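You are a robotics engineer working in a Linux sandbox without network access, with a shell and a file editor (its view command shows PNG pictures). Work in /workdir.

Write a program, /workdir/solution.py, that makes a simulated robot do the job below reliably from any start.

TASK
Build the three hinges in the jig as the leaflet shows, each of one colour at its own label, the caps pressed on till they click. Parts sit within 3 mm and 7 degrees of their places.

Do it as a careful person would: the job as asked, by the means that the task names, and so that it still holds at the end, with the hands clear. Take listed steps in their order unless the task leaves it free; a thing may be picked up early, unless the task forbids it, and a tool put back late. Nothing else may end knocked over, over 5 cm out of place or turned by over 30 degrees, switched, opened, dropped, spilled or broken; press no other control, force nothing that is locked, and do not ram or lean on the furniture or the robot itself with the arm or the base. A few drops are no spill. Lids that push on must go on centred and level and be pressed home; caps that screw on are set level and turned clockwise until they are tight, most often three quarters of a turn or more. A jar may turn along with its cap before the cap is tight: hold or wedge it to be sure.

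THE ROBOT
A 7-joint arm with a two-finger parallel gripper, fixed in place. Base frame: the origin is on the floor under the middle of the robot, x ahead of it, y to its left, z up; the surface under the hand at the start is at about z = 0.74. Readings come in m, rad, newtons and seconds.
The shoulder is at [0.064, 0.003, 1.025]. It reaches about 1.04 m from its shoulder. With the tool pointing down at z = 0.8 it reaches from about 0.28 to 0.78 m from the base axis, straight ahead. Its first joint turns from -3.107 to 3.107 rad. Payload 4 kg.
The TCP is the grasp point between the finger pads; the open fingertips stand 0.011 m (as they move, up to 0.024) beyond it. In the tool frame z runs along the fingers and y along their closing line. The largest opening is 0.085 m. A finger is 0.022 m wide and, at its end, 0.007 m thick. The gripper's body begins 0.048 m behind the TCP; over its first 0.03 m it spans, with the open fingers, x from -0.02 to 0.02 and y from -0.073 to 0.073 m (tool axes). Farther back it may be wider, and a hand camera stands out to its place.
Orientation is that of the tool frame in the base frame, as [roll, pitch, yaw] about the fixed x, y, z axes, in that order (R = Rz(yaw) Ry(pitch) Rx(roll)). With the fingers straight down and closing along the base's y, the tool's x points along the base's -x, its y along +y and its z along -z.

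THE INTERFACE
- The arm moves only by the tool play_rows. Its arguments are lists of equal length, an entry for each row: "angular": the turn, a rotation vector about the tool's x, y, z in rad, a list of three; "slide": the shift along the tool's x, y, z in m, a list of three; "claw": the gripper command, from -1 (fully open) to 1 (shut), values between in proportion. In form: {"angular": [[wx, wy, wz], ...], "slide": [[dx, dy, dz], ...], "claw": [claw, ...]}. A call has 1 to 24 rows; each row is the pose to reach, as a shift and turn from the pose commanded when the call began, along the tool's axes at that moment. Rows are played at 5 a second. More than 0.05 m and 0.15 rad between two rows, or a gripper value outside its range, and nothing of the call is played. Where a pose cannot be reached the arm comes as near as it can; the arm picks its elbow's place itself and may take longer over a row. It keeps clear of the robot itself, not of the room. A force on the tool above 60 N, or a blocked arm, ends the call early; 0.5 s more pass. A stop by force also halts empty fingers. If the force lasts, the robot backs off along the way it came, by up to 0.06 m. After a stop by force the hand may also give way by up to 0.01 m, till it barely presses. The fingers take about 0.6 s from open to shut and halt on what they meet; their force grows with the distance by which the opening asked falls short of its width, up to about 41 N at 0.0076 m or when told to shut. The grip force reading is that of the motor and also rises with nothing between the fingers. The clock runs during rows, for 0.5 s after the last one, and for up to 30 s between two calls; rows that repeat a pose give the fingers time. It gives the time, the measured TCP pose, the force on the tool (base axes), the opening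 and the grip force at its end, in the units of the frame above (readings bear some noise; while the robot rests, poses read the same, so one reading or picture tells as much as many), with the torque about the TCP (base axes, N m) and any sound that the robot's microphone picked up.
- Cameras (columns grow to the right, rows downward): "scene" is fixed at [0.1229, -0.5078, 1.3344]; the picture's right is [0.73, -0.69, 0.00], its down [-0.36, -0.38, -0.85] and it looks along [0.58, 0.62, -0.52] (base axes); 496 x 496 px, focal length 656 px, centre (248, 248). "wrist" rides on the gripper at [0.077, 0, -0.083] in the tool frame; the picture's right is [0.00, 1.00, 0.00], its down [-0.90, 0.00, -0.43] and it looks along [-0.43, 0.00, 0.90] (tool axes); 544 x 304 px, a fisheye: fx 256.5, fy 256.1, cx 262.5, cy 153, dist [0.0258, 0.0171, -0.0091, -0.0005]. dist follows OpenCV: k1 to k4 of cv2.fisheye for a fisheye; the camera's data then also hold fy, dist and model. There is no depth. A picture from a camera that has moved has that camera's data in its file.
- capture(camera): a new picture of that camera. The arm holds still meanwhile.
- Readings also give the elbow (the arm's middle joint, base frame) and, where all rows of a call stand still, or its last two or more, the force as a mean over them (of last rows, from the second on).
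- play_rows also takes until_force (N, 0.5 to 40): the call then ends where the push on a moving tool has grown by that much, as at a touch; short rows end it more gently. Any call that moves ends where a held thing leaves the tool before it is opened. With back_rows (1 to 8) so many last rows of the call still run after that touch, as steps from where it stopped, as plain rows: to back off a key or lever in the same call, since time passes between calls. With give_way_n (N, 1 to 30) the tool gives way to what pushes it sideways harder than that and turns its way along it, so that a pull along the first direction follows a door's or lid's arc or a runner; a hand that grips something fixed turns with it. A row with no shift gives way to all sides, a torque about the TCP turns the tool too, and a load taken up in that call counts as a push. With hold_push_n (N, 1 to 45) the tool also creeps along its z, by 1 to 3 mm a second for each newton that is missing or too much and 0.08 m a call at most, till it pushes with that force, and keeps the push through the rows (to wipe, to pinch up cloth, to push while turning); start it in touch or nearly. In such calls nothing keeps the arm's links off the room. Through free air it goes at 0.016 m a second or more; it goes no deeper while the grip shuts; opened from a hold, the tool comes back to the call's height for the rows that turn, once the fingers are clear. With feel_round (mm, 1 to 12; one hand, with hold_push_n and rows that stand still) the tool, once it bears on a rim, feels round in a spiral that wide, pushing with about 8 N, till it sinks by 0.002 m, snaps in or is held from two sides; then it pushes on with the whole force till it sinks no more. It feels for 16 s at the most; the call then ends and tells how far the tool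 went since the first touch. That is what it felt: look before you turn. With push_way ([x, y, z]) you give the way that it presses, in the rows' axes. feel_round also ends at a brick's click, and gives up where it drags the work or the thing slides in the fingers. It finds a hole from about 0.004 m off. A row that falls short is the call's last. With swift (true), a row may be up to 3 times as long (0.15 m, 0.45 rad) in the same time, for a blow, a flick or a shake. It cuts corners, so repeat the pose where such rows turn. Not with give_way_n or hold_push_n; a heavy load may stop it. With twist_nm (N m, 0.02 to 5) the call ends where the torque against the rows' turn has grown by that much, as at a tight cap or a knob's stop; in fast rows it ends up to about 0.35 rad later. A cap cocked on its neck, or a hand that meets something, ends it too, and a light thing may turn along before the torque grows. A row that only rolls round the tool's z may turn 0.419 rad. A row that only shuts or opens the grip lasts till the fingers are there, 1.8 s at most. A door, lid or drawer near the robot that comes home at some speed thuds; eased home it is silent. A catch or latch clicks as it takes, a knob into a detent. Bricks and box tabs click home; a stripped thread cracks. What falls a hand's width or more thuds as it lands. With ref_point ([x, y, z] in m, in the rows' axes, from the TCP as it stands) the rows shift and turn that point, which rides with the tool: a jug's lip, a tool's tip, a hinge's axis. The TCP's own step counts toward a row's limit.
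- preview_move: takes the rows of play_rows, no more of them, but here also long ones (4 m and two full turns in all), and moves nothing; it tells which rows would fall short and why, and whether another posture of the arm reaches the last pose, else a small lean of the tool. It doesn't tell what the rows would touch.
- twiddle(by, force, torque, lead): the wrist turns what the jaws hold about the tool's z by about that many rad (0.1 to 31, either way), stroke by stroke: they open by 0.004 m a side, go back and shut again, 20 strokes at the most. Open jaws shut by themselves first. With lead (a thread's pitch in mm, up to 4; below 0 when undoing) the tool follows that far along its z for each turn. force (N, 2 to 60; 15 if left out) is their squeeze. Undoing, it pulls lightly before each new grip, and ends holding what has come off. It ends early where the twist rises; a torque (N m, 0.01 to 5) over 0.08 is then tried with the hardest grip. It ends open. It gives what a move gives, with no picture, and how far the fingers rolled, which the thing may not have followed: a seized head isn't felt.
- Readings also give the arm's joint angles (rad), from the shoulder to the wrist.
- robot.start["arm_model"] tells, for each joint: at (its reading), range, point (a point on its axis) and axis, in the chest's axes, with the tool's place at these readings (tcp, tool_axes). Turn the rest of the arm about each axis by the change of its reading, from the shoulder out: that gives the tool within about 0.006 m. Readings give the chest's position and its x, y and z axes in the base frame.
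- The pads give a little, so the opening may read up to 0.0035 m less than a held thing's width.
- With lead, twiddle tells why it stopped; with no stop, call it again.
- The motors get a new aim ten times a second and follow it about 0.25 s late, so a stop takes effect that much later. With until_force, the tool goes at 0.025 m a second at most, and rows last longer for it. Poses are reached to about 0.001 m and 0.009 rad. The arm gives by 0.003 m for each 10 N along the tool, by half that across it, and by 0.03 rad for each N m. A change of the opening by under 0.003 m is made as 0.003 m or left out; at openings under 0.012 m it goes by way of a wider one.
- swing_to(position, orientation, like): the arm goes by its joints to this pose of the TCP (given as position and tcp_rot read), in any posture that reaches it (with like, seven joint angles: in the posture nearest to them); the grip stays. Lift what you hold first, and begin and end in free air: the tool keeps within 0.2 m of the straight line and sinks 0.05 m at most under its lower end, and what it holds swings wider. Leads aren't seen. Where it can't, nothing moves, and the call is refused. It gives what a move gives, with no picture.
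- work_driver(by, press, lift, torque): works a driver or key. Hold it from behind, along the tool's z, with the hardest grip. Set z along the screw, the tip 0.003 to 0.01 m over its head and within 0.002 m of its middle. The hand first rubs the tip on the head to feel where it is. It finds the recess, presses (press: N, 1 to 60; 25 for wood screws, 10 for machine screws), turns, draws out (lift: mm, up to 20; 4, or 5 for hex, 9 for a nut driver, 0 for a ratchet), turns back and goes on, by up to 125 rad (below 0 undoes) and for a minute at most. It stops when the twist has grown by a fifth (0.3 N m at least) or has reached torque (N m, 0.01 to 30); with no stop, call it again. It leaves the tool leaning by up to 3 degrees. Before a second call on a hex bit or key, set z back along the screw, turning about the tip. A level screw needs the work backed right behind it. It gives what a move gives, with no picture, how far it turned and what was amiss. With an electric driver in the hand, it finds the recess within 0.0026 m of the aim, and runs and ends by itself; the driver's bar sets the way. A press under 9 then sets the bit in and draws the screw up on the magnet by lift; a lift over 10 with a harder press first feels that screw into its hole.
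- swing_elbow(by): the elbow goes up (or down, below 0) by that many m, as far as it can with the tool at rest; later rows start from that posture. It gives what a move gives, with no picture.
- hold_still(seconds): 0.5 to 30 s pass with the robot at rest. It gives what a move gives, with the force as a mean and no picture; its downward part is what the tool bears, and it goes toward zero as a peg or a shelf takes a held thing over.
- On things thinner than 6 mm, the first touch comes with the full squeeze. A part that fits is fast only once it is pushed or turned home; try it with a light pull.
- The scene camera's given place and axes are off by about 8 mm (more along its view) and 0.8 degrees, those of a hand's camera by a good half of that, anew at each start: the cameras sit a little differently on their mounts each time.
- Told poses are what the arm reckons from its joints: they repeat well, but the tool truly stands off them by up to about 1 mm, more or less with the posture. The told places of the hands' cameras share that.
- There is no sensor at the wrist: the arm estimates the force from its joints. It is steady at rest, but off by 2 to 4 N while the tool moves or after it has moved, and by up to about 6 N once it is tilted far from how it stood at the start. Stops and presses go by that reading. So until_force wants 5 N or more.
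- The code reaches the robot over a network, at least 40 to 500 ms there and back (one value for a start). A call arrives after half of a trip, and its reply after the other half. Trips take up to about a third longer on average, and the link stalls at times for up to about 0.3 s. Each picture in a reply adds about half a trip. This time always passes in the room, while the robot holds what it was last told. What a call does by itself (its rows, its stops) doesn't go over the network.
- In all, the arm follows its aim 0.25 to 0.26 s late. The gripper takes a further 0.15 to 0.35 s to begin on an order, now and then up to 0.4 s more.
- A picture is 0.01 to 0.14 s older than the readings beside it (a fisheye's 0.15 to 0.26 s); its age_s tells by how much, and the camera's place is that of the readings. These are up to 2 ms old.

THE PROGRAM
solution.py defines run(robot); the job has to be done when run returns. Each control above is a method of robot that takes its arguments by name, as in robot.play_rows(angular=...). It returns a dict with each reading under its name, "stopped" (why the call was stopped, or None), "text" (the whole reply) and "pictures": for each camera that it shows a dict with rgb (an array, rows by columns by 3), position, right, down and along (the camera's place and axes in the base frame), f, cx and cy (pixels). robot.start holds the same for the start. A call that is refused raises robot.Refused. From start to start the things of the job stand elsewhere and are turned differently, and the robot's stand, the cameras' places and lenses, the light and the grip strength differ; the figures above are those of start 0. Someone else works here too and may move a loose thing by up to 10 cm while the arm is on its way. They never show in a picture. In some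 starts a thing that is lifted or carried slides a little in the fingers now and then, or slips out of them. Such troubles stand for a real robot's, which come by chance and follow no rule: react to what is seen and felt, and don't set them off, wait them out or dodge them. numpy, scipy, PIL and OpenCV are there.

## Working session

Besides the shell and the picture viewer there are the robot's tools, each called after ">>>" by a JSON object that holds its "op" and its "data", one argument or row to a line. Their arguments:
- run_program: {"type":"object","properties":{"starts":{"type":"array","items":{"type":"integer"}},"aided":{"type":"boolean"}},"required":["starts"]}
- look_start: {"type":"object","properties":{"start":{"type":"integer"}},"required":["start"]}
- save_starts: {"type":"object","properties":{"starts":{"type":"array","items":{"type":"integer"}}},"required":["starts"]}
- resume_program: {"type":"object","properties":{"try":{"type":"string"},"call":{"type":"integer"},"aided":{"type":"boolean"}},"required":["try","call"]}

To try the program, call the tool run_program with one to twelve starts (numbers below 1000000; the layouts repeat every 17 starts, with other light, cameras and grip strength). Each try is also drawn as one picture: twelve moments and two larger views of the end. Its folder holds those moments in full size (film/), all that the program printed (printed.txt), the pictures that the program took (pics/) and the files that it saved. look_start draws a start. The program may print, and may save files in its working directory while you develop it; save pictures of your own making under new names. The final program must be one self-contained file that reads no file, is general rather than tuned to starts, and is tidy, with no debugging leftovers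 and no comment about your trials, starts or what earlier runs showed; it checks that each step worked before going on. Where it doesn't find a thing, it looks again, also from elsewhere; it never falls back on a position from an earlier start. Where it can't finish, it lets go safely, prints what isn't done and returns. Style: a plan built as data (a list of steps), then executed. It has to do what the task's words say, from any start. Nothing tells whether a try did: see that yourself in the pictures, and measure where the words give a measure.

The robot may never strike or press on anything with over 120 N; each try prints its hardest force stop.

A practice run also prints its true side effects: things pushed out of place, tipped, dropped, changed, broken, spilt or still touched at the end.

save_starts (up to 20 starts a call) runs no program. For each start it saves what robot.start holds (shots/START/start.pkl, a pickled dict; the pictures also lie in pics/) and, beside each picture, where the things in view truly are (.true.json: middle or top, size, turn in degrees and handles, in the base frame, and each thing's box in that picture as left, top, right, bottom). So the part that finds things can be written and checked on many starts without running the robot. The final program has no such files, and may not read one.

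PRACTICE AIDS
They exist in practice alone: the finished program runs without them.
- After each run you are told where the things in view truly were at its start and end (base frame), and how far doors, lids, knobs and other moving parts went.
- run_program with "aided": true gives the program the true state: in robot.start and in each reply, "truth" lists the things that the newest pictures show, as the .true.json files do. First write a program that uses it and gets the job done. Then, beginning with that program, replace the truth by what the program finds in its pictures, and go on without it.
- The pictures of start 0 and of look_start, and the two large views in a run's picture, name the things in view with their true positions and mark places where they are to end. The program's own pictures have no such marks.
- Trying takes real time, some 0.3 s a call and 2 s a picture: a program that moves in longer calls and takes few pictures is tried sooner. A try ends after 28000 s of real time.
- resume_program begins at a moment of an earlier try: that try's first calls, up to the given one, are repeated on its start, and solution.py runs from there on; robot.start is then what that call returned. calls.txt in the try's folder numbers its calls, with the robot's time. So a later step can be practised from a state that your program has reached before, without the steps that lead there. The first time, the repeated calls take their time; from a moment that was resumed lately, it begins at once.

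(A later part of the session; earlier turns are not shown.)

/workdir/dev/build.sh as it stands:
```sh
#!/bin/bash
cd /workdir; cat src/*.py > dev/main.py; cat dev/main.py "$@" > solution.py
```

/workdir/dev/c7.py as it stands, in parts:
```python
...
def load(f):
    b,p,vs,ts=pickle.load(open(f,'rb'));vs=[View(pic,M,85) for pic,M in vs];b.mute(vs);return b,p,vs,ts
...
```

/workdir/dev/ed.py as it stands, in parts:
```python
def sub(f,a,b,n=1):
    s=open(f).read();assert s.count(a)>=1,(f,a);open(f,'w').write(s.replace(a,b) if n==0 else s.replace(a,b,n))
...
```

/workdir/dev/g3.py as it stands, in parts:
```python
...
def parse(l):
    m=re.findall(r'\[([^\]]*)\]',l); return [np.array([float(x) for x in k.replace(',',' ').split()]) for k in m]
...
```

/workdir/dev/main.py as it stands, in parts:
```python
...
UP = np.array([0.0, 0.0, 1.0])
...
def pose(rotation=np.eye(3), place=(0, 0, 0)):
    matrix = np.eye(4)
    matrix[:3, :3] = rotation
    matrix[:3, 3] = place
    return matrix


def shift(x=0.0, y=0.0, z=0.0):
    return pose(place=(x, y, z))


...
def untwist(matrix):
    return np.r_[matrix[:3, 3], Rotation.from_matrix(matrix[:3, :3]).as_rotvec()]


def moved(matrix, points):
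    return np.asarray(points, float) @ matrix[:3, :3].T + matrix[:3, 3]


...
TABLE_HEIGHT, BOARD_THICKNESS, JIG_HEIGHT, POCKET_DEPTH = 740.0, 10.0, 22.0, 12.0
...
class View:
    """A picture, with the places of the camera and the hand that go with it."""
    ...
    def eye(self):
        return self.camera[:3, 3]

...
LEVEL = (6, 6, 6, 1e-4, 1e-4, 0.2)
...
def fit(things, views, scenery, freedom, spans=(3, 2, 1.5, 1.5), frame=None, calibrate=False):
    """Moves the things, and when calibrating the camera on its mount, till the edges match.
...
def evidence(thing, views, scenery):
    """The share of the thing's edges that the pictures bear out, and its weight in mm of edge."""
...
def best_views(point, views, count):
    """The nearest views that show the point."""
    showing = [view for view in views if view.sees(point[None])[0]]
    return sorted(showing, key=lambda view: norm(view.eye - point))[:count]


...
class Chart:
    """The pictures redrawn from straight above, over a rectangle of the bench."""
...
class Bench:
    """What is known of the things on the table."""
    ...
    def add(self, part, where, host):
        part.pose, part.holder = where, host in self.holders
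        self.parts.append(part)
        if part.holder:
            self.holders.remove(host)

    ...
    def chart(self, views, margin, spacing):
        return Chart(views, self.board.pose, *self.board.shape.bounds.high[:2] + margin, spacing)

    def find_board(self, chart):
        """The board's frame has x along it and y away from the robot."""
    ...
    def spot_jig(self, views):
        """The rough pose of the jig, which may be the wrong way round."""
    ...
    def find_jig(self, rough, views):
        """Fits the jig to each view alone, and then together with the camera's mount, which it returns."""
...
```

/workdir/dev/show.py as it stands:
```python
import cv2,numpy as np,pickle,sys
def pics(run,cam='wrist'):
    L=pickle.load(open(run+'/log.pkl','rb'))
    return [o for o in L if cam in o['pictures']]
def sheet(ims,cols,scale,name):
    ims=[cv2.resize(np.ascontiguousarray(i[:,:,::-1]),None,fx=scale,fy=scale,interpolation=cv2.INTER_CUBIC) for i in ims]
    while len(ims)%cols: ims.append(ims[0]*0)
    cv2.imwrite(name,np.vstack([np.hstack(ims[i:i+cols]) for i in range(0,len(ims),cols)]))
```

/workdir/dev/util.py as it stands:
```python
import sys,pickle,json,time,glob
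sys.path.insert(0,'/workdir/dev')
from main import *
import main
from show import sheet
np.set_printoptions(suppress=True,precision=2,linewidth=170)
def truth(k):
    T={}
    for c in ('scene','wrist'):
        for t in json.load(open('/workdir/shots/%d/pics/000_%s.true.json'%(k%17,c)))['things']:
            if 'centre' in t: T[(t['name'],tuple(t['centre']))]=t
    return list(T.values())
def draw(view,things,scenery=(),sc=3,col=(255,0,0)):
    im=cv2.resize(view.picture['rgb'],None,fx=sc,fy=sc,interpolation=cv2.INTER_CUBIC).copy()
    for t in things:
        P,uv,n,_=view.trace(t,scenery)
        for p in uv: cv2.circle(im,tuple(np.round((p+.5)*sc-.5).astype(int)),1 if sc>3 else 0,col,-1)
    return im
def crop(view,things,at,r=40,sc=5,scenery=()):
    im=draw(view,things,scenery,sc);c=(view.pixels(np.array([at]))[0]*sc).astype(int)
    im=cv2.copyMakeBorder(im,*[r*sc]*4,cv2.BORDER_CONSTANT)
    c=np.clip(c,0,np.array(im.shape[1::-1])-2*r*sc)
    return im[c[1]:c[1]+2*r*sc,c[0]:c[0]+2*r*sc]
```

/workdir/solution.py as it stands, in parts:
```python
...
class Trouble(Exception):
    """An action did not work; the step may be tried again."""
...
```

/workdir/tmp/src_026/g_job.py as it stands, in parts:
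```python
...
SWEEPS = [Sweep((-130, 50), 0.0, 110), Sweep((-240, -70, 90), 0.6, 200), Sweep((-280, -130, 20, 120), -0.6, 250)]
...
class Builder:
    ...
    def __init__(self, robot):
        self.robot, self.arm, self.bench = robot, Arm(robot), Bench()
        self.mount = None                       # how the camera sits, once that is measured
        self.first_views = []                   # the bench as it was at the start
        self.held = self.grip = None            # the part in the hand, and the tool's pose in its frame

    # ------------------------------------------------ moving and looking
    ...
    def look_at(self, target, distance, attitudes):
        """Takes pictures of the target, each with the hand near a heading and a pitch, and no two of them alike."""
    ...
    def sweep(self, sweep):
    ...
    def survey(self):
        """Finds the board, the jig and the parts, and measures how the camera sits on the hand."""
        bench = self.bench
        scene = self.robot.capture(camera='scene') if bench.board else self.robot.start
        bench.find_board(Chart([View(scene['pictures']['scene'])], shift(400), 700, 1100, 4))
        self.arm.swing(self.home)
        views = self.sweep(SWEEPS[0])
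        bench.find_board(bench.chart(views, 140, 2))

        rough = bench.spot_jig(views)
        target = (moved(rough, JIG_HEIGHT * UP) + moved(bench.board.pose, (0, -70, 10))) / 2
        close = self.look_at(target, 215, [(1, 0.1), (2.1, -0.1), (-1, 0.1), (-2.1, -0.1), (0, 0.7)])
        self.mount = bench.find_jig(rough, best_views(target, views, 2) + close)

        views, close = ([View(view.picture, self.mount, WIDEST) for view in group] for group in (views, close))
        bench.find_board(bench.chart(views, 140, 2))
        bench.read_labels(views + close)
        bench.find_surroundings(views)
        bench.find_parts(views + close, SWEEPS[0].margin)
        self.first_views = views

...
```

View /workdir/tmp/a.png

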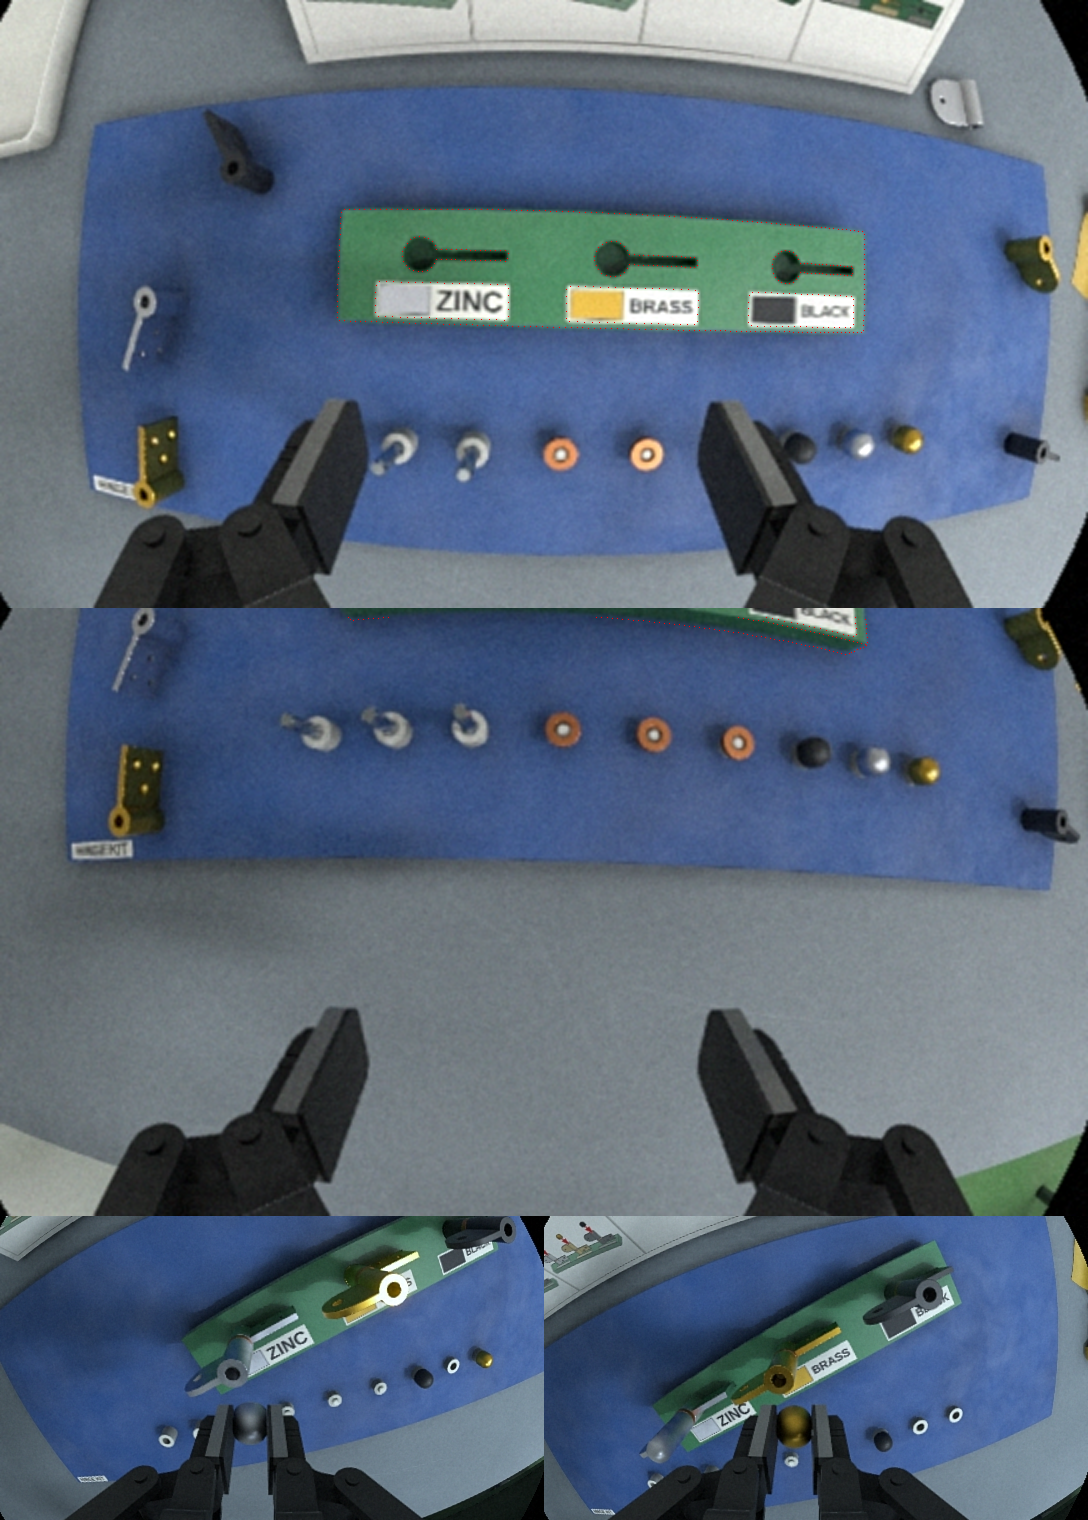

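```bash
cd /workdir && dev/py - <<'E'
from ed import *
sub(G,"""        views = self.sweep(SWEEPS[0])
        bench.find_board(bench.chart(views, 140, 2))

        rough = bench.spot_jig(views)
        target = (moved(rough, JIG_HEIGHT * UP) + moved(bench.board.pose, (0, -70, 10))) / 2
        close = self.look_at(target, 215, [(1, 0.1), (2.1, -0.1), (-1, 0.1), (-2.1, -0.1), (0, 0.7)])
        self.mount = bench.find_jig(rough, best_views(target, views, 2) + close)
""","""        views = self.sweep(SWEEPS[0]._replace(heading=swerve))
        bench.find_board(bench.chart(views, 140, 2))

        rough = bench.spot_jig(views)
        top = moved(rough, JIG_HEIGHT * UP)
        attitudes = np.add([(1, 0.1), (2.1, -0.1), (-1, 0.1), (-2.1, -0.1), (0, 0.7)], (swerve, 0))
        close = self.look_at((top + moved(bench.board.pose, (0, -70, 10))) / 2, 215, attitudes)
        self.mount = bench.find_jig(rough, best_views(top, views, 2) + close)
""")
sub(G,"""        bench = self.bench
        scene = self.robot.capture""","""        bench, swerve, self.mount = self.bench, next(self.swerves), None
        scene = self.robot.capture""")
sub(G,"""        self.first_views = []                   # the bench as it was at the start
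""","""        self.first_views = []                   # the bench as it was at the start
        self.swerves = itertools.cycle((0.0, 0.25, -0.25))      # a repeated survey looks from other angles
""")
E
sed -n '/^class Builder/,/moving and looking/p' src/g_job.py; bash dev/build.sh; cat > dev/s9.py <<'E'
from util import *
from PIL import Image
def pic(f):
    d=json.load(open(f[:-4]+'.json'));d['rgb']=np.array(Image.open(f).convert('RGB'));return d
ev=main.evidence;S=[]
def spy(t,v,s):
    e=ev(t,v,s);S.append(e.share);return e
main.evidence=spy
for r in sorted(glob.glob('/workdir/runs/02[04567]_start*'))[int(sys.argv[1])::2]:
    P=[pic(f) for f in sorted(glob.glob(r+'/pics/*_wrist.png'),key=lambda f:int(f.split('/')[-1].split('_')[0]))[1:26]]
    n=next(i for i,p in enumerate(P) if p['position'][2]<1.0)
    b=Bench();b.find_board(Chart([View(pic(r+'/pics/000_scene.png'))],shift(400),700,1100,4))
    views=[View(p,np.eye(4),85,6) for p in P[:n]];close=[View(p,np.eye(4),85,6) for p in P[n:n+5]]
    b.find_board(b.chart(views,140,2));rough=b.spot_jig(views);top=moved(rough,JIG_HEIGHT*UP)
    out=[]
    for t in ((top+moved(b.board.pose,(0,-70,10)))/2,top):
        S.clear()
        try: M=b.find_jig(rough,best_views(t,views,2)+close)
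        except Trouble: M=np.eye(4)
        k=len(S)//2;s=max(S[:k],S[k:],key=sum);out.append((min(s),untwist(M),b.jig.pose[:3,3] if b.jig else np.zeros(3)))
    print(r[-13:],n,'least share %.2f -> %.2f'%(out[0][0],out[1][0]),'mount change %.2f mm %.1f mrad'%(norm((out[0][1]-out[1][1])[:3]),1e3*norm((out[0][1]-out[1][1])[3:])),'jig',out[1][2].round(1),flush=True)
E
(dev/py dev/s9.py 0 > tmp/s0.txt 2>&1 & dev/py dev/s9.py 1 > tmp/s1.txt 2>&1; wait); cat tmp/s0.txt tmp/s1.txt | sort
```

```text
class Builder:
    """Carries out the steps of the plan. A step that does not work raises Trouble."""

    def __init__(self, robot):
        self.robot, self.arm, self.bench = robot, Arm(robot), Bench()
        self.mount = None                       # how the camera sits, once that is measured
        self.first_views = []                   # the bench as it was at the start
        self.swerves = itertools.cycle((0.0, 0.25, -0.25))      # a repeated survey looks from other angles
        self.held = self.grip = None            # the part in the hand, and the tool's pose in its frame

    # ------------------------------------------------ moving and looking
/020_start100 10 least share 0.63 -> 0.72 mount change 0.08 mm 0.9 mrad jig [640.8  79.6 750.7]
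/020_start101 12 least share 0.72 -> 0.69 mount change 0.36 mm 1.8 mrad jig [668.2   5.5 749.8]
/020_start106 10 least share 0.68 -> 0.75 mount change 0.09 mm 2.4 mrad jig [ 369.  -619.7  750.4]
/020_start109 10 least share 0.71 -> 0.71 mount change 0.00 mm 0.0 mrad jig [689.4  30.4 750.6]
/020_start140 10 least share 0.70 -> 0.70 mount change 0.00 mm 0.0 mrad jig [ 369.3 -620.8  750.3]
/020_start149 10 least share 0.80 -> 0.80 mount change 0.00 mm 0.0 mrad jig [689.4 -70.4 750.8]
/020_start152 12 least share 0.66 -> 0.68 mount change 0.28 mm 1.2 mrad jig [666.8   5.5 749.8]
/020_start160 10 least share 0.74 -> 0.81 mount change 0.13 mm 0.7 mrad jig [690.5  29.1 751. ]
/024_start211 10 least share 0.78 -> 0.78 mount change 0.00 mm 0.0 mrad jig [689.1  30.  749.7]
/024_start224 10 least share 0.69 -> 0.69 mount change 0.21 mm 2.2 mrad jig [690.6 -20.  751.1]
/024_start240 12 least share 0.84 -> 0.85 mount change 0.30 mm 1.7 mrad jig [639.6 -20.5 750.7]
/024_start246 10 least share 0.64 -> 0.64 mount change 0.00 mm 0.0 mrad jig [659.8  49.2 749.9]
/024_start251 10 least share 0.72 -> 0.72 mount change 0.00 mm 0.0 mrad jig [690.4 -70.5 750.7]
/024_start259 10 least share 0.62 -> 0.72 mount change 0.11 mm 0.6 mrad jig [ 368.2 -620.1  750.6]
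/025_start246 10 least share 0.65 -> 0.65 mount change 0.00 mm 0.0 mrad jig [659.7  49.3 750.1]
/025_start263 10 least share 0.71 -> 0.71 mount change 0.00 mm 0.0 mrad jig [660.4  49.5 751. ]
/025_start277 12 least share 0.74 -> 0.74 mount change 0.38 mm 2.3 mrad jig [555.1 465.5 750.3]
/025_start284 10 least share 0.73 -> 0.73 mount change 0.15 mm 1.1 mrad jig [766.9 -18.  750.5]
026_start1004 12 least share 0.75 -> 0.80 mount change 0.05 mm 0.3 mrad jig [740.2 -69.8 750.6]
026_start1008 10 least share 0.75 -> 0.75 mount change 0.00 mm 0.0 mrad jig [555.5 466.2 750. ]
026_start1010 12 least share 0.71 -> 0.77 mount change 0.13 mm 1.3 mrad jig [690.3  30.1 750.5]
026_start1016 10 least share 0.73 -> 0.73 mount change 0.00 mm 0.0 mrad jig [690.  -70.8 750.2]
026_start1019 10 least share 0.63 -> 0.63 mount change 0.36 mm 5.9 mrad jig [668.7   4.6 752.5]
027_start1020 10 least share 0.68 -> 0.68 mount change 0.00 mm 0.0 mrad jig [689.3 131.  750.4]
027_start1024 10 least share 0.76 -> 0.82 mount change 0.14 mm 0.7 mrad jig [ 369.5 -620.7  748.4]
027_start1026 14 least share 0.36 -> 0.79 mount change 5.44 mm 6.1 mrad jig [640.5  30.3 750.4]
027_start1030 10 least share 0.60 -> 0.73 mount change 0.12 mm 0.8 mrad jig [633.9 -50.  750.7]
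027_start1032 10 least share 0.72 -> 0.71 mount change 0.14 mm 1.1 mrad jig [766.3 -16.8 750.2]
027_start1034 10 least share 0.70 -> 0.71 mount change 0.12 mm 1.1 mrad jig [688.7 -20.  751. ]
027_start1035 10 least share 0.82 -> 0.82 mount change 0.22 mm 1.0 mrad jig [640.   79.9 750.1]
```

```bash
cd /workdir && dev/py - <<'E'
from util import *
from PIL import Image
def pic(f):
    d=json.load(open(f[:-4]+'.json'));d['rgb']=np.array(Image.open(f).convert('RGB'));return d
r='/workdir/runs/026_start1019'
P=[pic(f) for f in sorted(glob.glob(r+'/pics/*_wrist.png'),key=lambda f:int(f.split('/')[-1].split('_')[0]))[1:20]]
for i,p in enumerate(P): print(i,p['position'],p['along'])
for n in (10,12):
    b=Bench();b.find_board(Chart([View(pic(r+'/pics/000_scene.png'))],shift(400),700,1100,4))
    views=[View(p,np.eye(4),85,6) for p in P[:n]];close=[View(p,np.eye(4),85,6) for p in P[n:n+5]]
    b.find_board(b.chart(views,140,2));rough=b.spot_jig(views);top=moved(rough,JIG_HEIGHT*UP)
    for t in ((top+moved(b.board.pose,(0,-70,10)))/2,top):
        try: M=b.find_jig(rough,best_views(t,views,2)+close);print(n,untwist(M)*[1,1,1,1e3,1e3,1e3],b.jig.pose[:3,3])
        except Trouble as e: print(n,e)
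E
```

```text
0 [0.4786, 0.3426, 1.0299] [-0.0098, -0.0014, -1.0]
1 [0.4797, 0.1836, 1.03] [-0.0119, -0.0008, -0.9999]
2 [0.5288, 0.0256, 1.0255] [-0.181, -0.0024, -0.9835]
3 [0.4811, -0.1322, 1.0299] [-0.0077, -0.007, -1.0]
4 [0.4827, -0.2923, 1.03] [-0.0098, -0.0001, -1.0]
5 [0.6627, -0.2909, 1.0299] [-0.0095, 0.0, -1.0]
6 [0.6613, -0.1327, 1.0304] [-0.0093, 0.0012, -1.0]
7 [0.6605, 0.026, 1.0297] [-0.008, 0.0028, -1.0]
8 [0.6587, 0.1854, 1.0305] [-0.0066, -0.0033, -1.0]
9 [0.658, 0.344, 1.03] [-0.0078, -0.0016, -1.0]
10 [0.6522, 0.0829, 0.9682] [-0.1907, -0.2936, -0.9367]
11 [0.5566, 0.1136, 0.9516] [0.2578, -0.4391, -0.8606]
12 [0.6523, -0.0436, 0.9672] [-0.1915, 0.2899, -0.9377]
13 [0.5565, -0.0745, 0.9513] [0.2554, 0.4372, -0.8624]
14 [0.5871, 0.045, 0.9778] [0.1144, -0.117, -0.9866]
15 [0.6938, -0.2328, 0.9398] [-0.009, 0.0054, -1.0]
16 [0.7252, -0.3132, 0.9153] [-0.1848, 0.4682, -0.8642]
17 [0.7665, -0.1808, 0.9153] [-0.4178, -0.2901, -0.861]
18 [0.6381, -0.1615, 0.9156] [0.3136, -0.3974, -0.8624]
10 [  1.77   6.85 -10.14  -3.28   0.87   0.88] [668.81   4.91 752.57]
10 [  2.1    6.95 -10.26  -2.99  -0.75   6.51] [668.74   4.64 752.52]
12 the jig does not show clearly
12 the jig does not show clearly
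```

```bash
cd /workdir && cat > dev/s10.py <<'E'
from util import *
from PIL import Image
def pic(f):
    d=json.load(open(f[:-4]+'.json'));d['rgb']=np.array(Image.open(f).convert('RGB'));return d
def load(r):
    P=[pic(f) for f in sorted(glob.glob(r+'/pics/*_wrist.png'),key=lambda f:int(f.split('/')[-1].split('_')[0]))[1:26]]
    n=next(i for i,p in enumerate(P) if p['position'][2]<1.0)
    b=Bench();b.find_board(Chart([View(pic(r+'/pics/000_scene.png'))],shift(400),700,1100,4))
    views=[View(p,np.eye(4),85,6) for p in P[:n]];close=[View(p,np.eye(4),85,6) for p in P[n:n+5]]
    b.find_board(b.chart(views,140,2));rough=b.spot_jig(views);top=moved(rough,JIG_HEIGHT*UP)
    return b,rough,best_views(top,views,2)+close
if __name__=='__main__':
  for r in sys.argv[1:]:
    b,rough,V=load('/workdir/runs/'+r)
    M=b.find_jig(rough,V)
    for k in range(5):
        T=[View(v.picture,M,85,6) for v in V]
        print(r,untwist(M)*[1,1,1,1e3,1e3,1e3],b.jig.pose[:3,3],np.round([evidence(b.jig,[v],[]).share for v in T],2))
        M=M@fit([b.jig],T,[],LEVEL,(4,3,3,2,2,1.5,1.5),calibrate=True)
E
dev/py dev/s10.py 026_start1019 027_start1024 020_start152
```

```text
026_start1019 [  2.1    6.95 -10.26  -2.99  -0.75   6.51] [668.74   4.64 752.52] [0.85 0.78 0.92 0.8  0.9  0.82 0.63]
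026_start1019 [  2.1    6.95 -10.26  -2.99  -0.77   6.53] [668.74   4.63 752.53] [0.84 0.78 0.92 0.8  0.9  0.82 0.63]
026_start1019 [  2.1    6.95 -10.26  -2.99  -0.76   6.53] [668.74   4.63 752.53] [0.84 0.78 0.92 0.8  0.9  0.81 0.63]
026_start1019 [  2.1    6.95 -10.26  -3.    -0.76   6.53] [668.74   4.63 752.53] [0.84 0.78 0.92 0.8  0.9  0.82 0.63]
026_start1019 [  2.1    6.95 -10.26  -2.99  -0.77   6.53] [668.74   4.63 752.53] [0.85 0.78 0.92 0.8  0.9  0.82 0.63]
027_start1024 [ 5.52 -1.3   6.63  5.47  7.04 -1.24] [ 369.47 -620.68  748.39] [0.88 0.89 0.93 0.87 0.93 0.82 0.9 ]
027_start1024 [ 5.52 -1.3   6.63  5.47  7.04 -1.24] [ 369.47 -620.68  748.39] [0.88 0.89 0.93 0.87 0.93 0.82 0.9 ]
027_start1024 [ 5.52 -1.3   6.63  5.46  7.04 -1.24] [ 369.47 -620.68  748.39] [0.88 0.89 0.93 0.87 0.93 0.82 0.9 ]
027_start1024 [ 5.52 -1.3   6.63  5.46  7.03 -1.24] [ 369.47 -620.68  748.39] [0.88 0.89 0.93 0.87 0.93 0.82 0.9 ]
027_start1024 [ 5.52 -1.3   6.63  5.46  7.02 -1.24] [ 369.47 -620.68  748.39] [0.88 0.89 0.93 0.87 0.93 0.82 0.9 ]
020_start152 [ 5.51 -0.32  9.01 -4.19 -1.18 -1.2 ] [666.79   5.45 749.85] [0.7  0.75 0.78 0.7  0.74 0.7  0.68]
020_start152 [ 5.51 -0.33  9.03 -4.26 -1.19 -1.23] [666.79   5.45 749.84] [0.7  0.75 0.78 0.7  0.74 0.7  0.68]
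020_start152 [ 5.51 -0.34  9.02 -4.28 -1.2  -1.24] [666.79   5.45 749.84] [0.7  0.75 0.78 0.71 0.74 0.7  0.68]
020_start152 [ 5.51 -0.33  9.02 -4.26 -1.19 -1.22] [666.79   5.45 749.85] [0.7  0.75 0.78 0.71 0.74 0.7  0.68]
020_start152 [ 5.51 -0.33  9.02 -4.25 -1.2  -1.23] [666.79   5.45 749.85] [0.7  0.75 0.78 0.71 0.74 0.7  0.68]
```

```bash
cd /workdir && cat > dev/resurvey.py <<'E'

_find_jig = Bench.find_jig
_fails = []
def _failing(self, rough, views):
    if len(_fails) < (1 if rough[0, 3] > 500 else 2):
        _fails.append(1); raise Trouble('FORCED survey failure')
    return _find_jig(self, rough, views)
Bench.find_jig = _failing
E
bash dev/build.sh dev/debug.py dev/resurvey.py; python3 -c "import ast;ast.parse(open('/workdir/solution.py').read())"
```

```text
(no output)
```

>>> {"op": "run_program", "data": {
  "starts": [288,293],
  "aided": true
}}

```text
start 288: the program ran to its end; ended at 1201 s after 663 calls; force stops 0; side effects: none; picture: runs/028_start288/film.png
truly, at the start (base frame, m): hinge jig middle [0.668, 0.006, 0.761], turned -70.0 degrees; square hinge leaf middle [0.576, 0.259, 0.768], turned 109.0 degrees; hinge pin middle [0.54, 0.19, 0.776], turned -90.0 degrees; bearing washer middle [0.54, 0.058, 0.761], turned -90.0 degrees; round hinge leaf middle [0.692, -0.23, 0.768], turned 82.0 degrees; square hinge leaf middle [0.466, 0.26, 0.752], turned 19.0 degrees; hinge pin middle [0.54, 0.148, 0.776], turned -90.0 degrees; bearing washer middle [0.54, 0.01, 0.761], turned -90.0 degrees; round hinge leaf middle [0.661, -0.332, 0.768], turned 165.0 degrees; square hinge leaf middle [0.691, 0.276, 0.768], turned -11.0 degrees; hinge pin middle [0.54, 0.106, 0.776], turned -90.0 degrees; bearing washer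 middle [0.54, -0.038, 0.761], turned -90.0 degrees; round hinge leaf middle [0.501, -0.267, 0.768], turned 113.0 degrees; hinge cap middle [0.54, -0.129, 0.762], turned -90.0 degrees; hinge cap middle [0.563, -0.207, 0.759], turned 19.0 degrees; hinge cap middle [0.54, -0.086, 0.762], turned -90.0 degrees
truly, at the end (base frame, m): hinge jig middle [0.668, 0.006, 0.761], turned -70.0 degrees; square hinge leaf middle [0.644, 0.089, 0.778], turned -70.0 degrees; bearing washer middle [0.707, -0.081, 0.798], turned -99.0 degrees; round hinge leaf middle [0.633, 0.121, 0.819], turned 110.0 degrees; square hinge leaf middle [0.678, -0.004, 0.778], turned -70.0 degrees; round hinge leaf middle [0.668, 0.027, 0.819], turned 109.0 degrees; square hinge leaf middle [0.713, -0.098, 0.778], turned -70.0 degrees; round hinge leaf middle [0.702, -0.067, 0.819], turned 110.0 degrees; hinge cap middle [0.638, 0.106, 0.842], turned -25.0 degrees; hinge cap middle [0.673, 0.012, 0.842], turned -92.0 degrees; hinge cap middle [0.707, -0.081, 0.842], turned -84.0 degrees; hinge kit board middle [0.61, 0.03, 0.753], turned -90.0 degrees; hinge leaflet middle [0.878, 0.037, 0.873], turned -89.0 degrees
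survey the bench: FORCED survey failure
The three hinges are built.

start 293: the program ran to its end; ended at 1480 s after 832 calls; force stops 0; side effects: none; picture: runs/028_start293/film.png
truly, at the start (base frame, m): hinge jig middle [0.369, -0.621, 0.761], turned -120.0 degrees; square hinge leaf middle [0.541, -0.356, 0.768], turned 164.0 degrees; hinge pin middle [0.446, -0.389, 0.776], turned -135.0 degrees; bearing washer middle [0.352, -0.482, 0.761], turned -135.0 degrees; round hinge leaf middle [0.305, -0.859, 0.746], turned -128.0 degrees; square hinge leaf middle [0.476, -0.31, 0.768], turned -3.0 degrees; hinge pin middle [0.416, -0.419, 0.776], turned -135.0 degrees; bearing washer middle [0.318, -0.516, 0.761], turned -135.0 degrees; round hinge leaf middle [0.14, -0.784, 0.768], turned -135.0 degrees; square hinge leaf middle [0.634, -0.377, 0.768], turned 133.0 degrees; hinge pin middle [0.386, -0.448, 0.776], turned -135.0 degrees; bearing washer middle [0.284, -0.55, 0.761], turned -135.0 degrees; round hinge leaf middle [0.098, -0.662, 0.768], turned 71.0 degrees; hinge cap middle [0.22, -0.614, 0.762], turned -135.0 degrees; hinge cap middle [0.179, -0.697, 0.759], turned -130.0 degrees; hinge cap middle [0.25, -0.584, 0.762], turned -135.0 degrees
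truly, at the end (base frame, m): hinge jig middle [0.369, -0.621, 0.761], turned -120.0 degrees; square hinge leaf middle [0.419, -0.549, 0.778], turned -120.0 degrees; bearing washer middle [0.327, -0.706, 0.798], turned -107.0 degrees; round hinge leaf middle [0.435, -0.52, 0.819], turned 60.0 degrees; square hinge leaf middle [0.368, -0.635, 0.778], turned -120.0 degrees; bearing washer middle [0.377, -0.62, 0.798], turned -130.0 degrees; round hinge leaf middle [0.385, -0.606, 0.819], turned 60.0 degrees; square hinge leaf middle [0.318, -0.721, 0.778], turned -121.0 degrees; bearing washer middle [0.428, -0.533, 0.798], turned -104.0 degrees; round hinge leaf middle [0.335, -0.693, 0.819], turned 59.0 degrees; hinge cap middle [0.428, -0.533, 0.842], turned -89.0 degrees; hinge cap middle [0.377, -0.62, 0.842], turned -141.0 degrees; hinge cap middle [0.327, -0.706, 0.842], turned 179.0 degrees; hinge kit board middle [0.382, -0.552, 0.753], turned -135.0 degrees
survey the bench: FORCED survey failure
survey the bench: FORCED survey failure
The three hinges are built.
```

```bash
cd /workdir && bash dev/build.sh && cmp solution.py dev/main.py && python3 -c "import ast;ast.parse(open('/workdir/solution.py').read())"; awk 'length>120{print FNR": "length}' solution.py; grep -n -i "truth\|open(\|pickle\|debug\|forced" solution.py; cp -r src tmp/src_029; cp solution.py tmp/final_029.py; md5sum solution.py
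```

```text
97af636d3281ccb42a777c6f662b2112  solution.py
```

>>> {"op": "run_program", "data": {
  "starts": [2042,2043,2044,2045,2046,2048]
}}

```text
start 2042: the program ran to its end; ended at 710 s after 425 calls; force stops 0; side effects: none; picture: runs/029_start2042/film.png
truly, at the start (base frame, m): hinge jig middle [0.64, -0.02, 0.761], turned -90.0 degrees; square hinge leaf middle [0.566, 0.222, 0.768], turned -4.0 degrees; hinge pin middle [0.54, 0.14, 0.776], turned -90.0 degrees; bearing washer middle [0.54, 0.008, 0.761], turned -90.0 degrees; round hinge leaf middle [0.716, -0.335, 0.768], turned 178.0 degrees; square hinge leaf middle [0.501, 0.122, 0.768], turned 77.0 degrees; hinge pin middle [0.54, 0.098, 0.776], turned -90.0 degrees; bearing washer middle [0.54, -0.04, 0.761], turned -90.0 degrees; round hinge leaf middle [0.628, -0.247, 0.768], turned -92.0 degrees; square hinge leaf middle [0.662, 0.285, 0.768], turned -22.0 degrees; hinge pin middle [0.54, 0.056, 0.776], turned -90.0 degrees; bearing washer middle [0.54, -0.088, 0.761], turned -90.0 degrees; round hinge leaf middle [0.531, -0.314, 0.768], turned 46.0 degrees; hinge cap middle [0.54, -0.179, 0.762], turned -90.0 degrees; hinge cap middle [0.54, -0.222, 0.762], turned -90.0 degrees; hinge cap middle [0.54, -0.136, 0.762], turned -90.0 degrees
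truly, at the end (base frame, m): hinge jig middle [0.64, -0.02, 0.761], turned -90.0 degrees; square hinge leaf middle [0.646, 0.067, 0.778], turned -91.0 degrees; round hinge leaf middle [0.647, 0.101, 0.819], turned 89.0 degrees; square hinge leaf middle [0.646, -0.033, 0.778], turned -91.0 degrees; round hinge leaf middle [0.646, 0.0, 0.819], turned 90.0 degrees; square hinge leaf middle [0.646, -0.133, 0.778], turned -90.0 degrees; bearing washer middle [0.646, 0.085, 0.798], turned -23.0 degrees; round hinge leaf middle [0.647, -0.099, 0.819], turned 89.0 degrees; hinge cap middle [0.647, 0.085, 0.842], turned -15.0 degrees; hinge cap middle [0.646, -0.015, 0.842], turned -61.0 degrees; hinge cap middle [0.646, -0.115, 0.842], turned -90.0 degrees; hinge kit board middle [0.61, -0.02, 0.753], turned -90.0 degrees; hinge leaflet middle [0.87, -0.034, 0.873], turned -90.0 degrees
The three hinges are built.

start 2043: the program ran to its end; ended at 748 s after 455 calls; force stops 0; side effects: none; picture: runs/029_start2043/film.png
truly, at the start (base frame, m): hinge jig middle [0.69, -0.02, 0.761], turned -90.0 degrees; square hinge leaf middle [0.691, 0.305, 0.768], turned 136.0 degrees; hinge pin middle [0.59, 0.14, 0.776], turned -90.0 degrees; bearing washer middle [0.59, 0.008, 0.761], turned -90.0 degrees; round hinge leaf middle [0.769, -0.268, 0.768], turned -112.0 degrees; square hinge leaf middle [0.578, 0.217, 0.768], turned -98.0 degrees; hinge pin middle [0.59, 0.098, 0.776], turned -90.0 degrees; bearing washer middle [0.59, -0.04, 0.761], turned -90.0 degrees; round hinge leaf middle [0.655, -0.31, 0.768], turned 70.0 degrees; square hinge leaf middle [0.708, 0.21, 0.768], turned -129.0 degrees; hinge pin middle [0.59, 0.056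, 0.776], turned -90.0 degrees; bearing washer middle [0.59, -0.088, 0.761], turned -90.0 degrees; round hinge leaf middle [0.587, -0.303, 0.768], turned -1.0 degrees; hinge cap middle [0.59, -0.179, 0.762], turned -90.0 degrees; hinge cap middle [0.59, -0.222, 0.762], turned -90.0 degrees; hinge cap middle [0.59, -0.136, 0.762], turned -90.0 degrees
truly, at the end (base frame, m): hinge jig middle [0.69, -0.02, 0.761], turned -90.0 degrees; square hinge leaf middle [0.696, 0.067, 0.778], turned -91.0 degrees; bearing washer middle [0.697, 0.085, 0.798], turned -75.0 degrees; round hinge leaf middle [0.697, 0.101, 0.819], turned 90.0 degrees; square hinge leaf middle [0.696, -0.033, 0.778], turned -90.0 degrees; bearing washer middle [0.696, -0.015, 0.798], turned -89.0 degrees; round hinge leaf middle [0.697, 0.0, 0.819], turned 89.0 degrees; square hinge leaf middle [0.696, -0.133, 0.778], turned -90.0 degrees; bearing washer middle [0.697, -0.115, 0.798], turned -58.0 degrees; round hinge leaf middle [0.696, -0.099, 0.819], turned 91.0 degrees; hinge cap middle [0.697, 0.085, 0.842], turned -14.0 degrees; hinge cap middle [0.697, -0.015, 0.842], turned -61.0 degrees; hinge cap middle [0.696, -0.115, 0.842], turned -88.0 degrees; hinge kit board middle [0.66, -0.02, 0.753], turned -90.0 degrees
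put the square leaf on hinge 3: the square leaf slipped out of the hand
The three hinges are built.

start 2044: the program ran to its end; ended at 1508 s after 853 calls; force stops 0; side effects: none; picture: runs/029_start2044/film.png
truly, at the start (base frame, m): hinge jig middle [0.369, -0.621, 0.761], turned -120.0 degrees; square hinge leaf middle [0.541, -0.356, 0.768], turned 164.0 degrees; hinge pin middle [0.446, -0.389, 0.776], turned -135.0 degrees; bearing washer middle [0.352, -0.482, 0.761], turned -135.0 degrees; round hinge leaf middle [0.305, -0.859, 0.746], turned -128.0 degrees; square hinge leaf middle [0.476, -0.31, 0.768], turned -3.0 degrees; hinge pin middle [0.416, -0.419, 0.776], turned -135.0 degrees; bearing washer middle [0.318, -0.516, 0.761], turned -135.0 degrees; round hinge leaf middle [0.14, -0.784, 0.768], turned -135.0 degrees; square hinge leaf middle [0.634, -0.377, 0.768], turned 133.0 degrees; hinge pin middle [0.386, -0.448, 0.776], turned -135.0 degrees; bearing washer middle [0.284, -0.55, 0.761], turned -135.0 degrees; round hinge leaf middle [0.098, -0.662, 0.768], turned 71.0 degrees; hinge cap middle [0.22, -0.614, 0.762], turned -135.0 degrees; hinge cap middle [0.179, -0.697, 0.759], turned -130.0 degrees; hinge cap middle [0.25, -0.584, 0.762], turned -135.0 degrees
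truly, at the end (base frame, m): hinge jig middle [0.369, -0.621, 0.761], turned -120.0 degrees; square hinge leaf middle [0.419, -0.549, 0.778], turned -120.0 degrees; bearing washer middle [0.327, -0.706, 0.798], turned -110.0 degrees; round hinge leaf middle [0.435, -0.52, 0.819], turned 59.0 degrees; square hinge leaf middle [0.368, -0.635, 0.778], turned -120.0 degrees; bearing washer middle [0.428, -0.534, 0.798], turned -133.0 degrees; round hinge leaf middle [0.385, -0.607, 0.819], turned 59.0 degrees; square hinge leaf middle [0.317, -0.722, 0.778], turned -120.0 degrees; bearing washer middle [0.377, -0.62, 0.798], turned -122.0 degrees; round hinge leaf middle [0.335, -0.693, 0.819], turned 59.0 degrees; hinge cap middle [0.428, -0.534, 0.842], turned -89.0 degrees; hinge cap middle [0.377, -0.62, 0.842], turned 81.0 degrees; hinge cap middle [0.327, -0.707, 0.842], turned -178.0 degrees; hinge kit board middle [0.382, -0.552, 0.753], turned -135.0 degrees
left for later: the round leaf slipped out of the hand
put the round leaf on hinge 1: the round leaf slipped out of the hand
The three hinges are built.

start 2045: the program ran to its end; ended at 1493 s after 802 calls; force stops 0; side effects: none; picture: runs/029_start2045/film.png
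truly, at the start (base frame, m): hinge jig middle [0.556, 0.465, 0.761], turned 145.0 degrees; square hinge leaf middle [0.369, 0.641, 0.768], turned -86.0 degrees; hinge pin middle [0.389, 0.516, 0.776], turned -45.0 degrees; bearing washer middle [0.482, 0.423, 0.761], turned -45.0 degrees; round hinge leaf middle [0.872, 0.273, 0.768], turned 67.0 degrees; square hinge leaf middle [0.325, 0.443, 0.746], turned -63.0 degrees; hinge pin middle [0.418, 0.487, 0.776], turned -45.0 degrees; bearing washer middle [0.516, 0.389, 0.761], turned -45.0 degrees; round hinge leaf middle [0.779, 0.273, 0.768], turned 118.0 degrees; square hinge leaf middle [0.419, 0.688, 0.768], turned 53.0 degrees; hinge pin middle [0.448, 0.457, 0.776], turned -45.0 degrees; bearing washer middle [0.55, 0.355, 0.761], turned -45.0 degrees; round hinge leaf middle [0.703, 0.112, 0.768], turned -31.0 degrees; hinge cap middle [0.614, 0.291, 0.762], turned -45.0 degrees; hinge cap middle [0.696, 0.261, 0.759], turned -42.0 degrees; hinge cap middle [0.584, 0.321, 0.762], turned -45.0 degrees
truly, at the end (base frame, m): hinge jig middle [0.556, 0.466, 0.761], turned 145.0 degrees; square hinge leaf middle [0.624, 0.411, 0.778], turned 146.0 degrees; bearing washer middle [0.557, 0.458, 0.798], turned -50.0 degrees; round hinge leaf middle [0.652, 0.392, 0.819], turned -34.0 degrees; square hinge leaf middle [0.542, 0.468, 0.778], turned 146.0 degrees; bearing washer middle [0.639, 0.401, 0.798], turned -49.0 degrees; round hinge leaf middle [0.57, 0.449, 0.819], turned -34.0 degrees; square hinge leaf middle [0.459, 0.525, 0.778], turned 146.0 degrees; bearing washer middle [0.475, 0.515, 0.798], turned 14.0 degrees; round hinge leaf middle [0.488, 0.506, 0.819], turned -35.0 degrees; hinge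 cap middle [0.64, 0.401, 0.842], turned 11.0 degrees; hinge cap middle [0.557, 0.458, 0.842], turned -56.0 degrees; hinge cap middle [0.475, 0.515, 0.842], turned -19.0 degrees; hinge kit board middle [0.551, 0.453, 0.753], turned -45.0 degrees
left for later: the square leaf slipped out of the hand
put the round leaf on hinge 1: there is no way for the hand
put the round leaf on hinge 1: the round leaf slipped out of the hand
The three hinges are built.

start 2046: the program ran to its end; ended at 1309 s after 712 calls; force stops 0; side effects: none; picture: runs/029_start2046/film.png
truly, at the start (base frame, m): hinge jig middle [0.64, 0.03, 0.761], turned -90.0 degrees; square hinge leaf middle [0.601, 0.311, 0.768], turned 157.0 degrees; hinge pin middle [0.54, 0.19, 0.776], turned -90.0 degrees; bearing washer middle [0.54, 0.058, 0.761], turned -90.0 degrees; round hinge leaf middle [0.783, -0.241, 0.746], turned 93.0 degrees; square hinge leaf middle [0.514, 0.313, 0.768], turned -6.0 degrees; hinge pin middle [0.54, 0.148, 0.776], turned -90.0 degrees; bearing washer middle [0.54, 0.01, 0.761], turned -90.0 degrees; round hinge leaf middle [0.66, -0.3, 0.768], turned -139.0 degrees; square hinge leaf middle [0.708, 0.254, 0.768], turned 35.0 degrees; hinge pin middle [0.54, 0.106, 0.776], turned -90.0 degrees; bearing washer middle [0.54, -0.038, 0.761], turned -90.0 degrees; round hinge leaf middle [0.519, -0.319, 0.768], turned -106.0 degrees; hinge cap middle [0.54, -0.129, 0.762], turned -90.0 degrees; hinge cap middle [0.54, -0.172, 0.762], turned -90.0 degrees; hinge cap middle [0.54, -0.086, 0.762], turned -90.0 degrees
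truly, at the end (base frame, m): hinge jig middle [0.64, 0.03, 0.761], turned -90.0 degrees; square hinge leaf middle [0.646, 0.117, 0.778], turned -91.0 degrees; bearing washer middle [0.646, -0.065, 0.799], turned -90.0 degrees; round hinge leaf middle [0.646, 0.15, 0.819], turned 90.0 degrees; square hinge leaf middle [0.646, 0.017, 0.778], turned -91.0 degrees; bearing washer middle [0.646, 0.035, 0.798], turned -108.0 degrees; round hinge leaf middle [0.647, 0.05, 0.819], turned 89.0 degrees; square hinge leaf middle [0.646, -0.083, 0.778], turned -90.0 degrees; bearing washer middle [0.647, 0.135, 0.798], turned -24.0 degrees; round hinge leaf middle [0.647, -0.049, 0.819], turned 90.0 degrees; hinge cap middle [0.646, 0.135, 0.842], turned -14.0 degrees; hinge cap middle [0.647, 0.035, 0.842], turned -39.0 degrees; hinge cap middle [0.647, -0.064, 0.842], turned -75.0 degrees; hinge kit board middle [0.61, 0.03, 0.753], turned -90.0 degrees; hinge leaflet middle [0.874, 0.016, 0.873], turned -89.0 degrees
left for later: the round leaf slipped out of the hand
put the square leaf on hinge 2: the square leaf slipped out of the hand
put the square leaf on hinge 3: the square leaf slipped out of the hand
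put the round leaf on hinge 3: the round leaf slipped out of the hand
put the cap on hinge 2: the cap slipped out of the hand
The three hinges are built.

start 2048: the program ran to its end; ended at 759 s after 474 calls; force stops 0; side effects: none; picture: runs/029_start2048/film.png
truly, at the start (base frame, m): hinge jig middle [0.66, 0.05, 0.761], turned -95.0 degrees; square hinge leaf middle [0.697, 0.398, 0.768], turned -86.0 degrees; hinge pin middle [0.59, 0.24, 0.776], turned -90.0 degrees; bearing washer middle [0.59, 0.108, 0.761], turned -90.0 degrees; round hinge leaf middle [0.72, -0.166, 0.768], turned 26.0 degrees; square hinge leaf middle [0.548, 0.28, 0.768], turned -147.0 degrees; hinge pin middle [0.59, 0.198, 0.776], turned -90.0 degrees; bearing washer middle [0.59, 0.06, 0.761], turned -90.0 degrees; round hinge leaf middle [0.621, -0.192, 0.768], turned 93.0 degrees; square hinge leaf middle [0.797, 0.364, 0.768], turned -108.0 degrees; hinge pin middle [0.59, 0.156, 0.776], turned -90.0 degrees; bearing washer middle [0.59, 0.012, 0.761], turned -90.0 degrees; round hinge leaf middle [0.568, -0.182, 0.768], turned -126.0 degrees; hinge cap middle [0.59, -0.079, 0.762], turned -90.0 degrees; hinge cap middle [0.59, -0.122, 0.762], turned -90.0 degrees; hinge cap middle [0.59, -0.036, 0.762], turned -90.0 degrees
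truly, at the end (base frame, m): hinge jig middle [0.66, 0.05, 0.761], turned -95.0 degrees; square hinge leaf middle [0.673, 0.136, 0.778], turned -95.0 degrees; bearing washer middle [0.667, 0.054, 0.798], turned -98.0 degrees; round hinge leaf middle [0.677, 0.17, 0.819], turned 85.0 degrees; square hinge leaf middle [0.665, 0.037, 0.778], turned -95.0 degrees; bearing washer middle [0.675, 0.154, 0.798], turned -79.0 degrees; round hinge leaf middle [0.669, 0.07, 0.819], turned 85.0 degrees; square hinge leaf middle [0.657, -0.063, 0.778], turned -96.0 degrees; bearing washer middle [0.659, -0.045, 0.798], turned -143.0 degrees; round hinge leaf middle [0.66, -0.03, 0.819], turned 85.0 degrees; hinge cap middle [0.676, 0.154, 0.842], turned -140.0 degrees; hinge cap middle [0.667, 0.055, 0.842], turned -63.0 degrees; hinge cap middle [0.659, -0.045, 0.842], turned -94.0 degrees; hinge kit board middle [0.66, 0.08, 0.753], turned -90.0 degrees
The three hinges are built.
```

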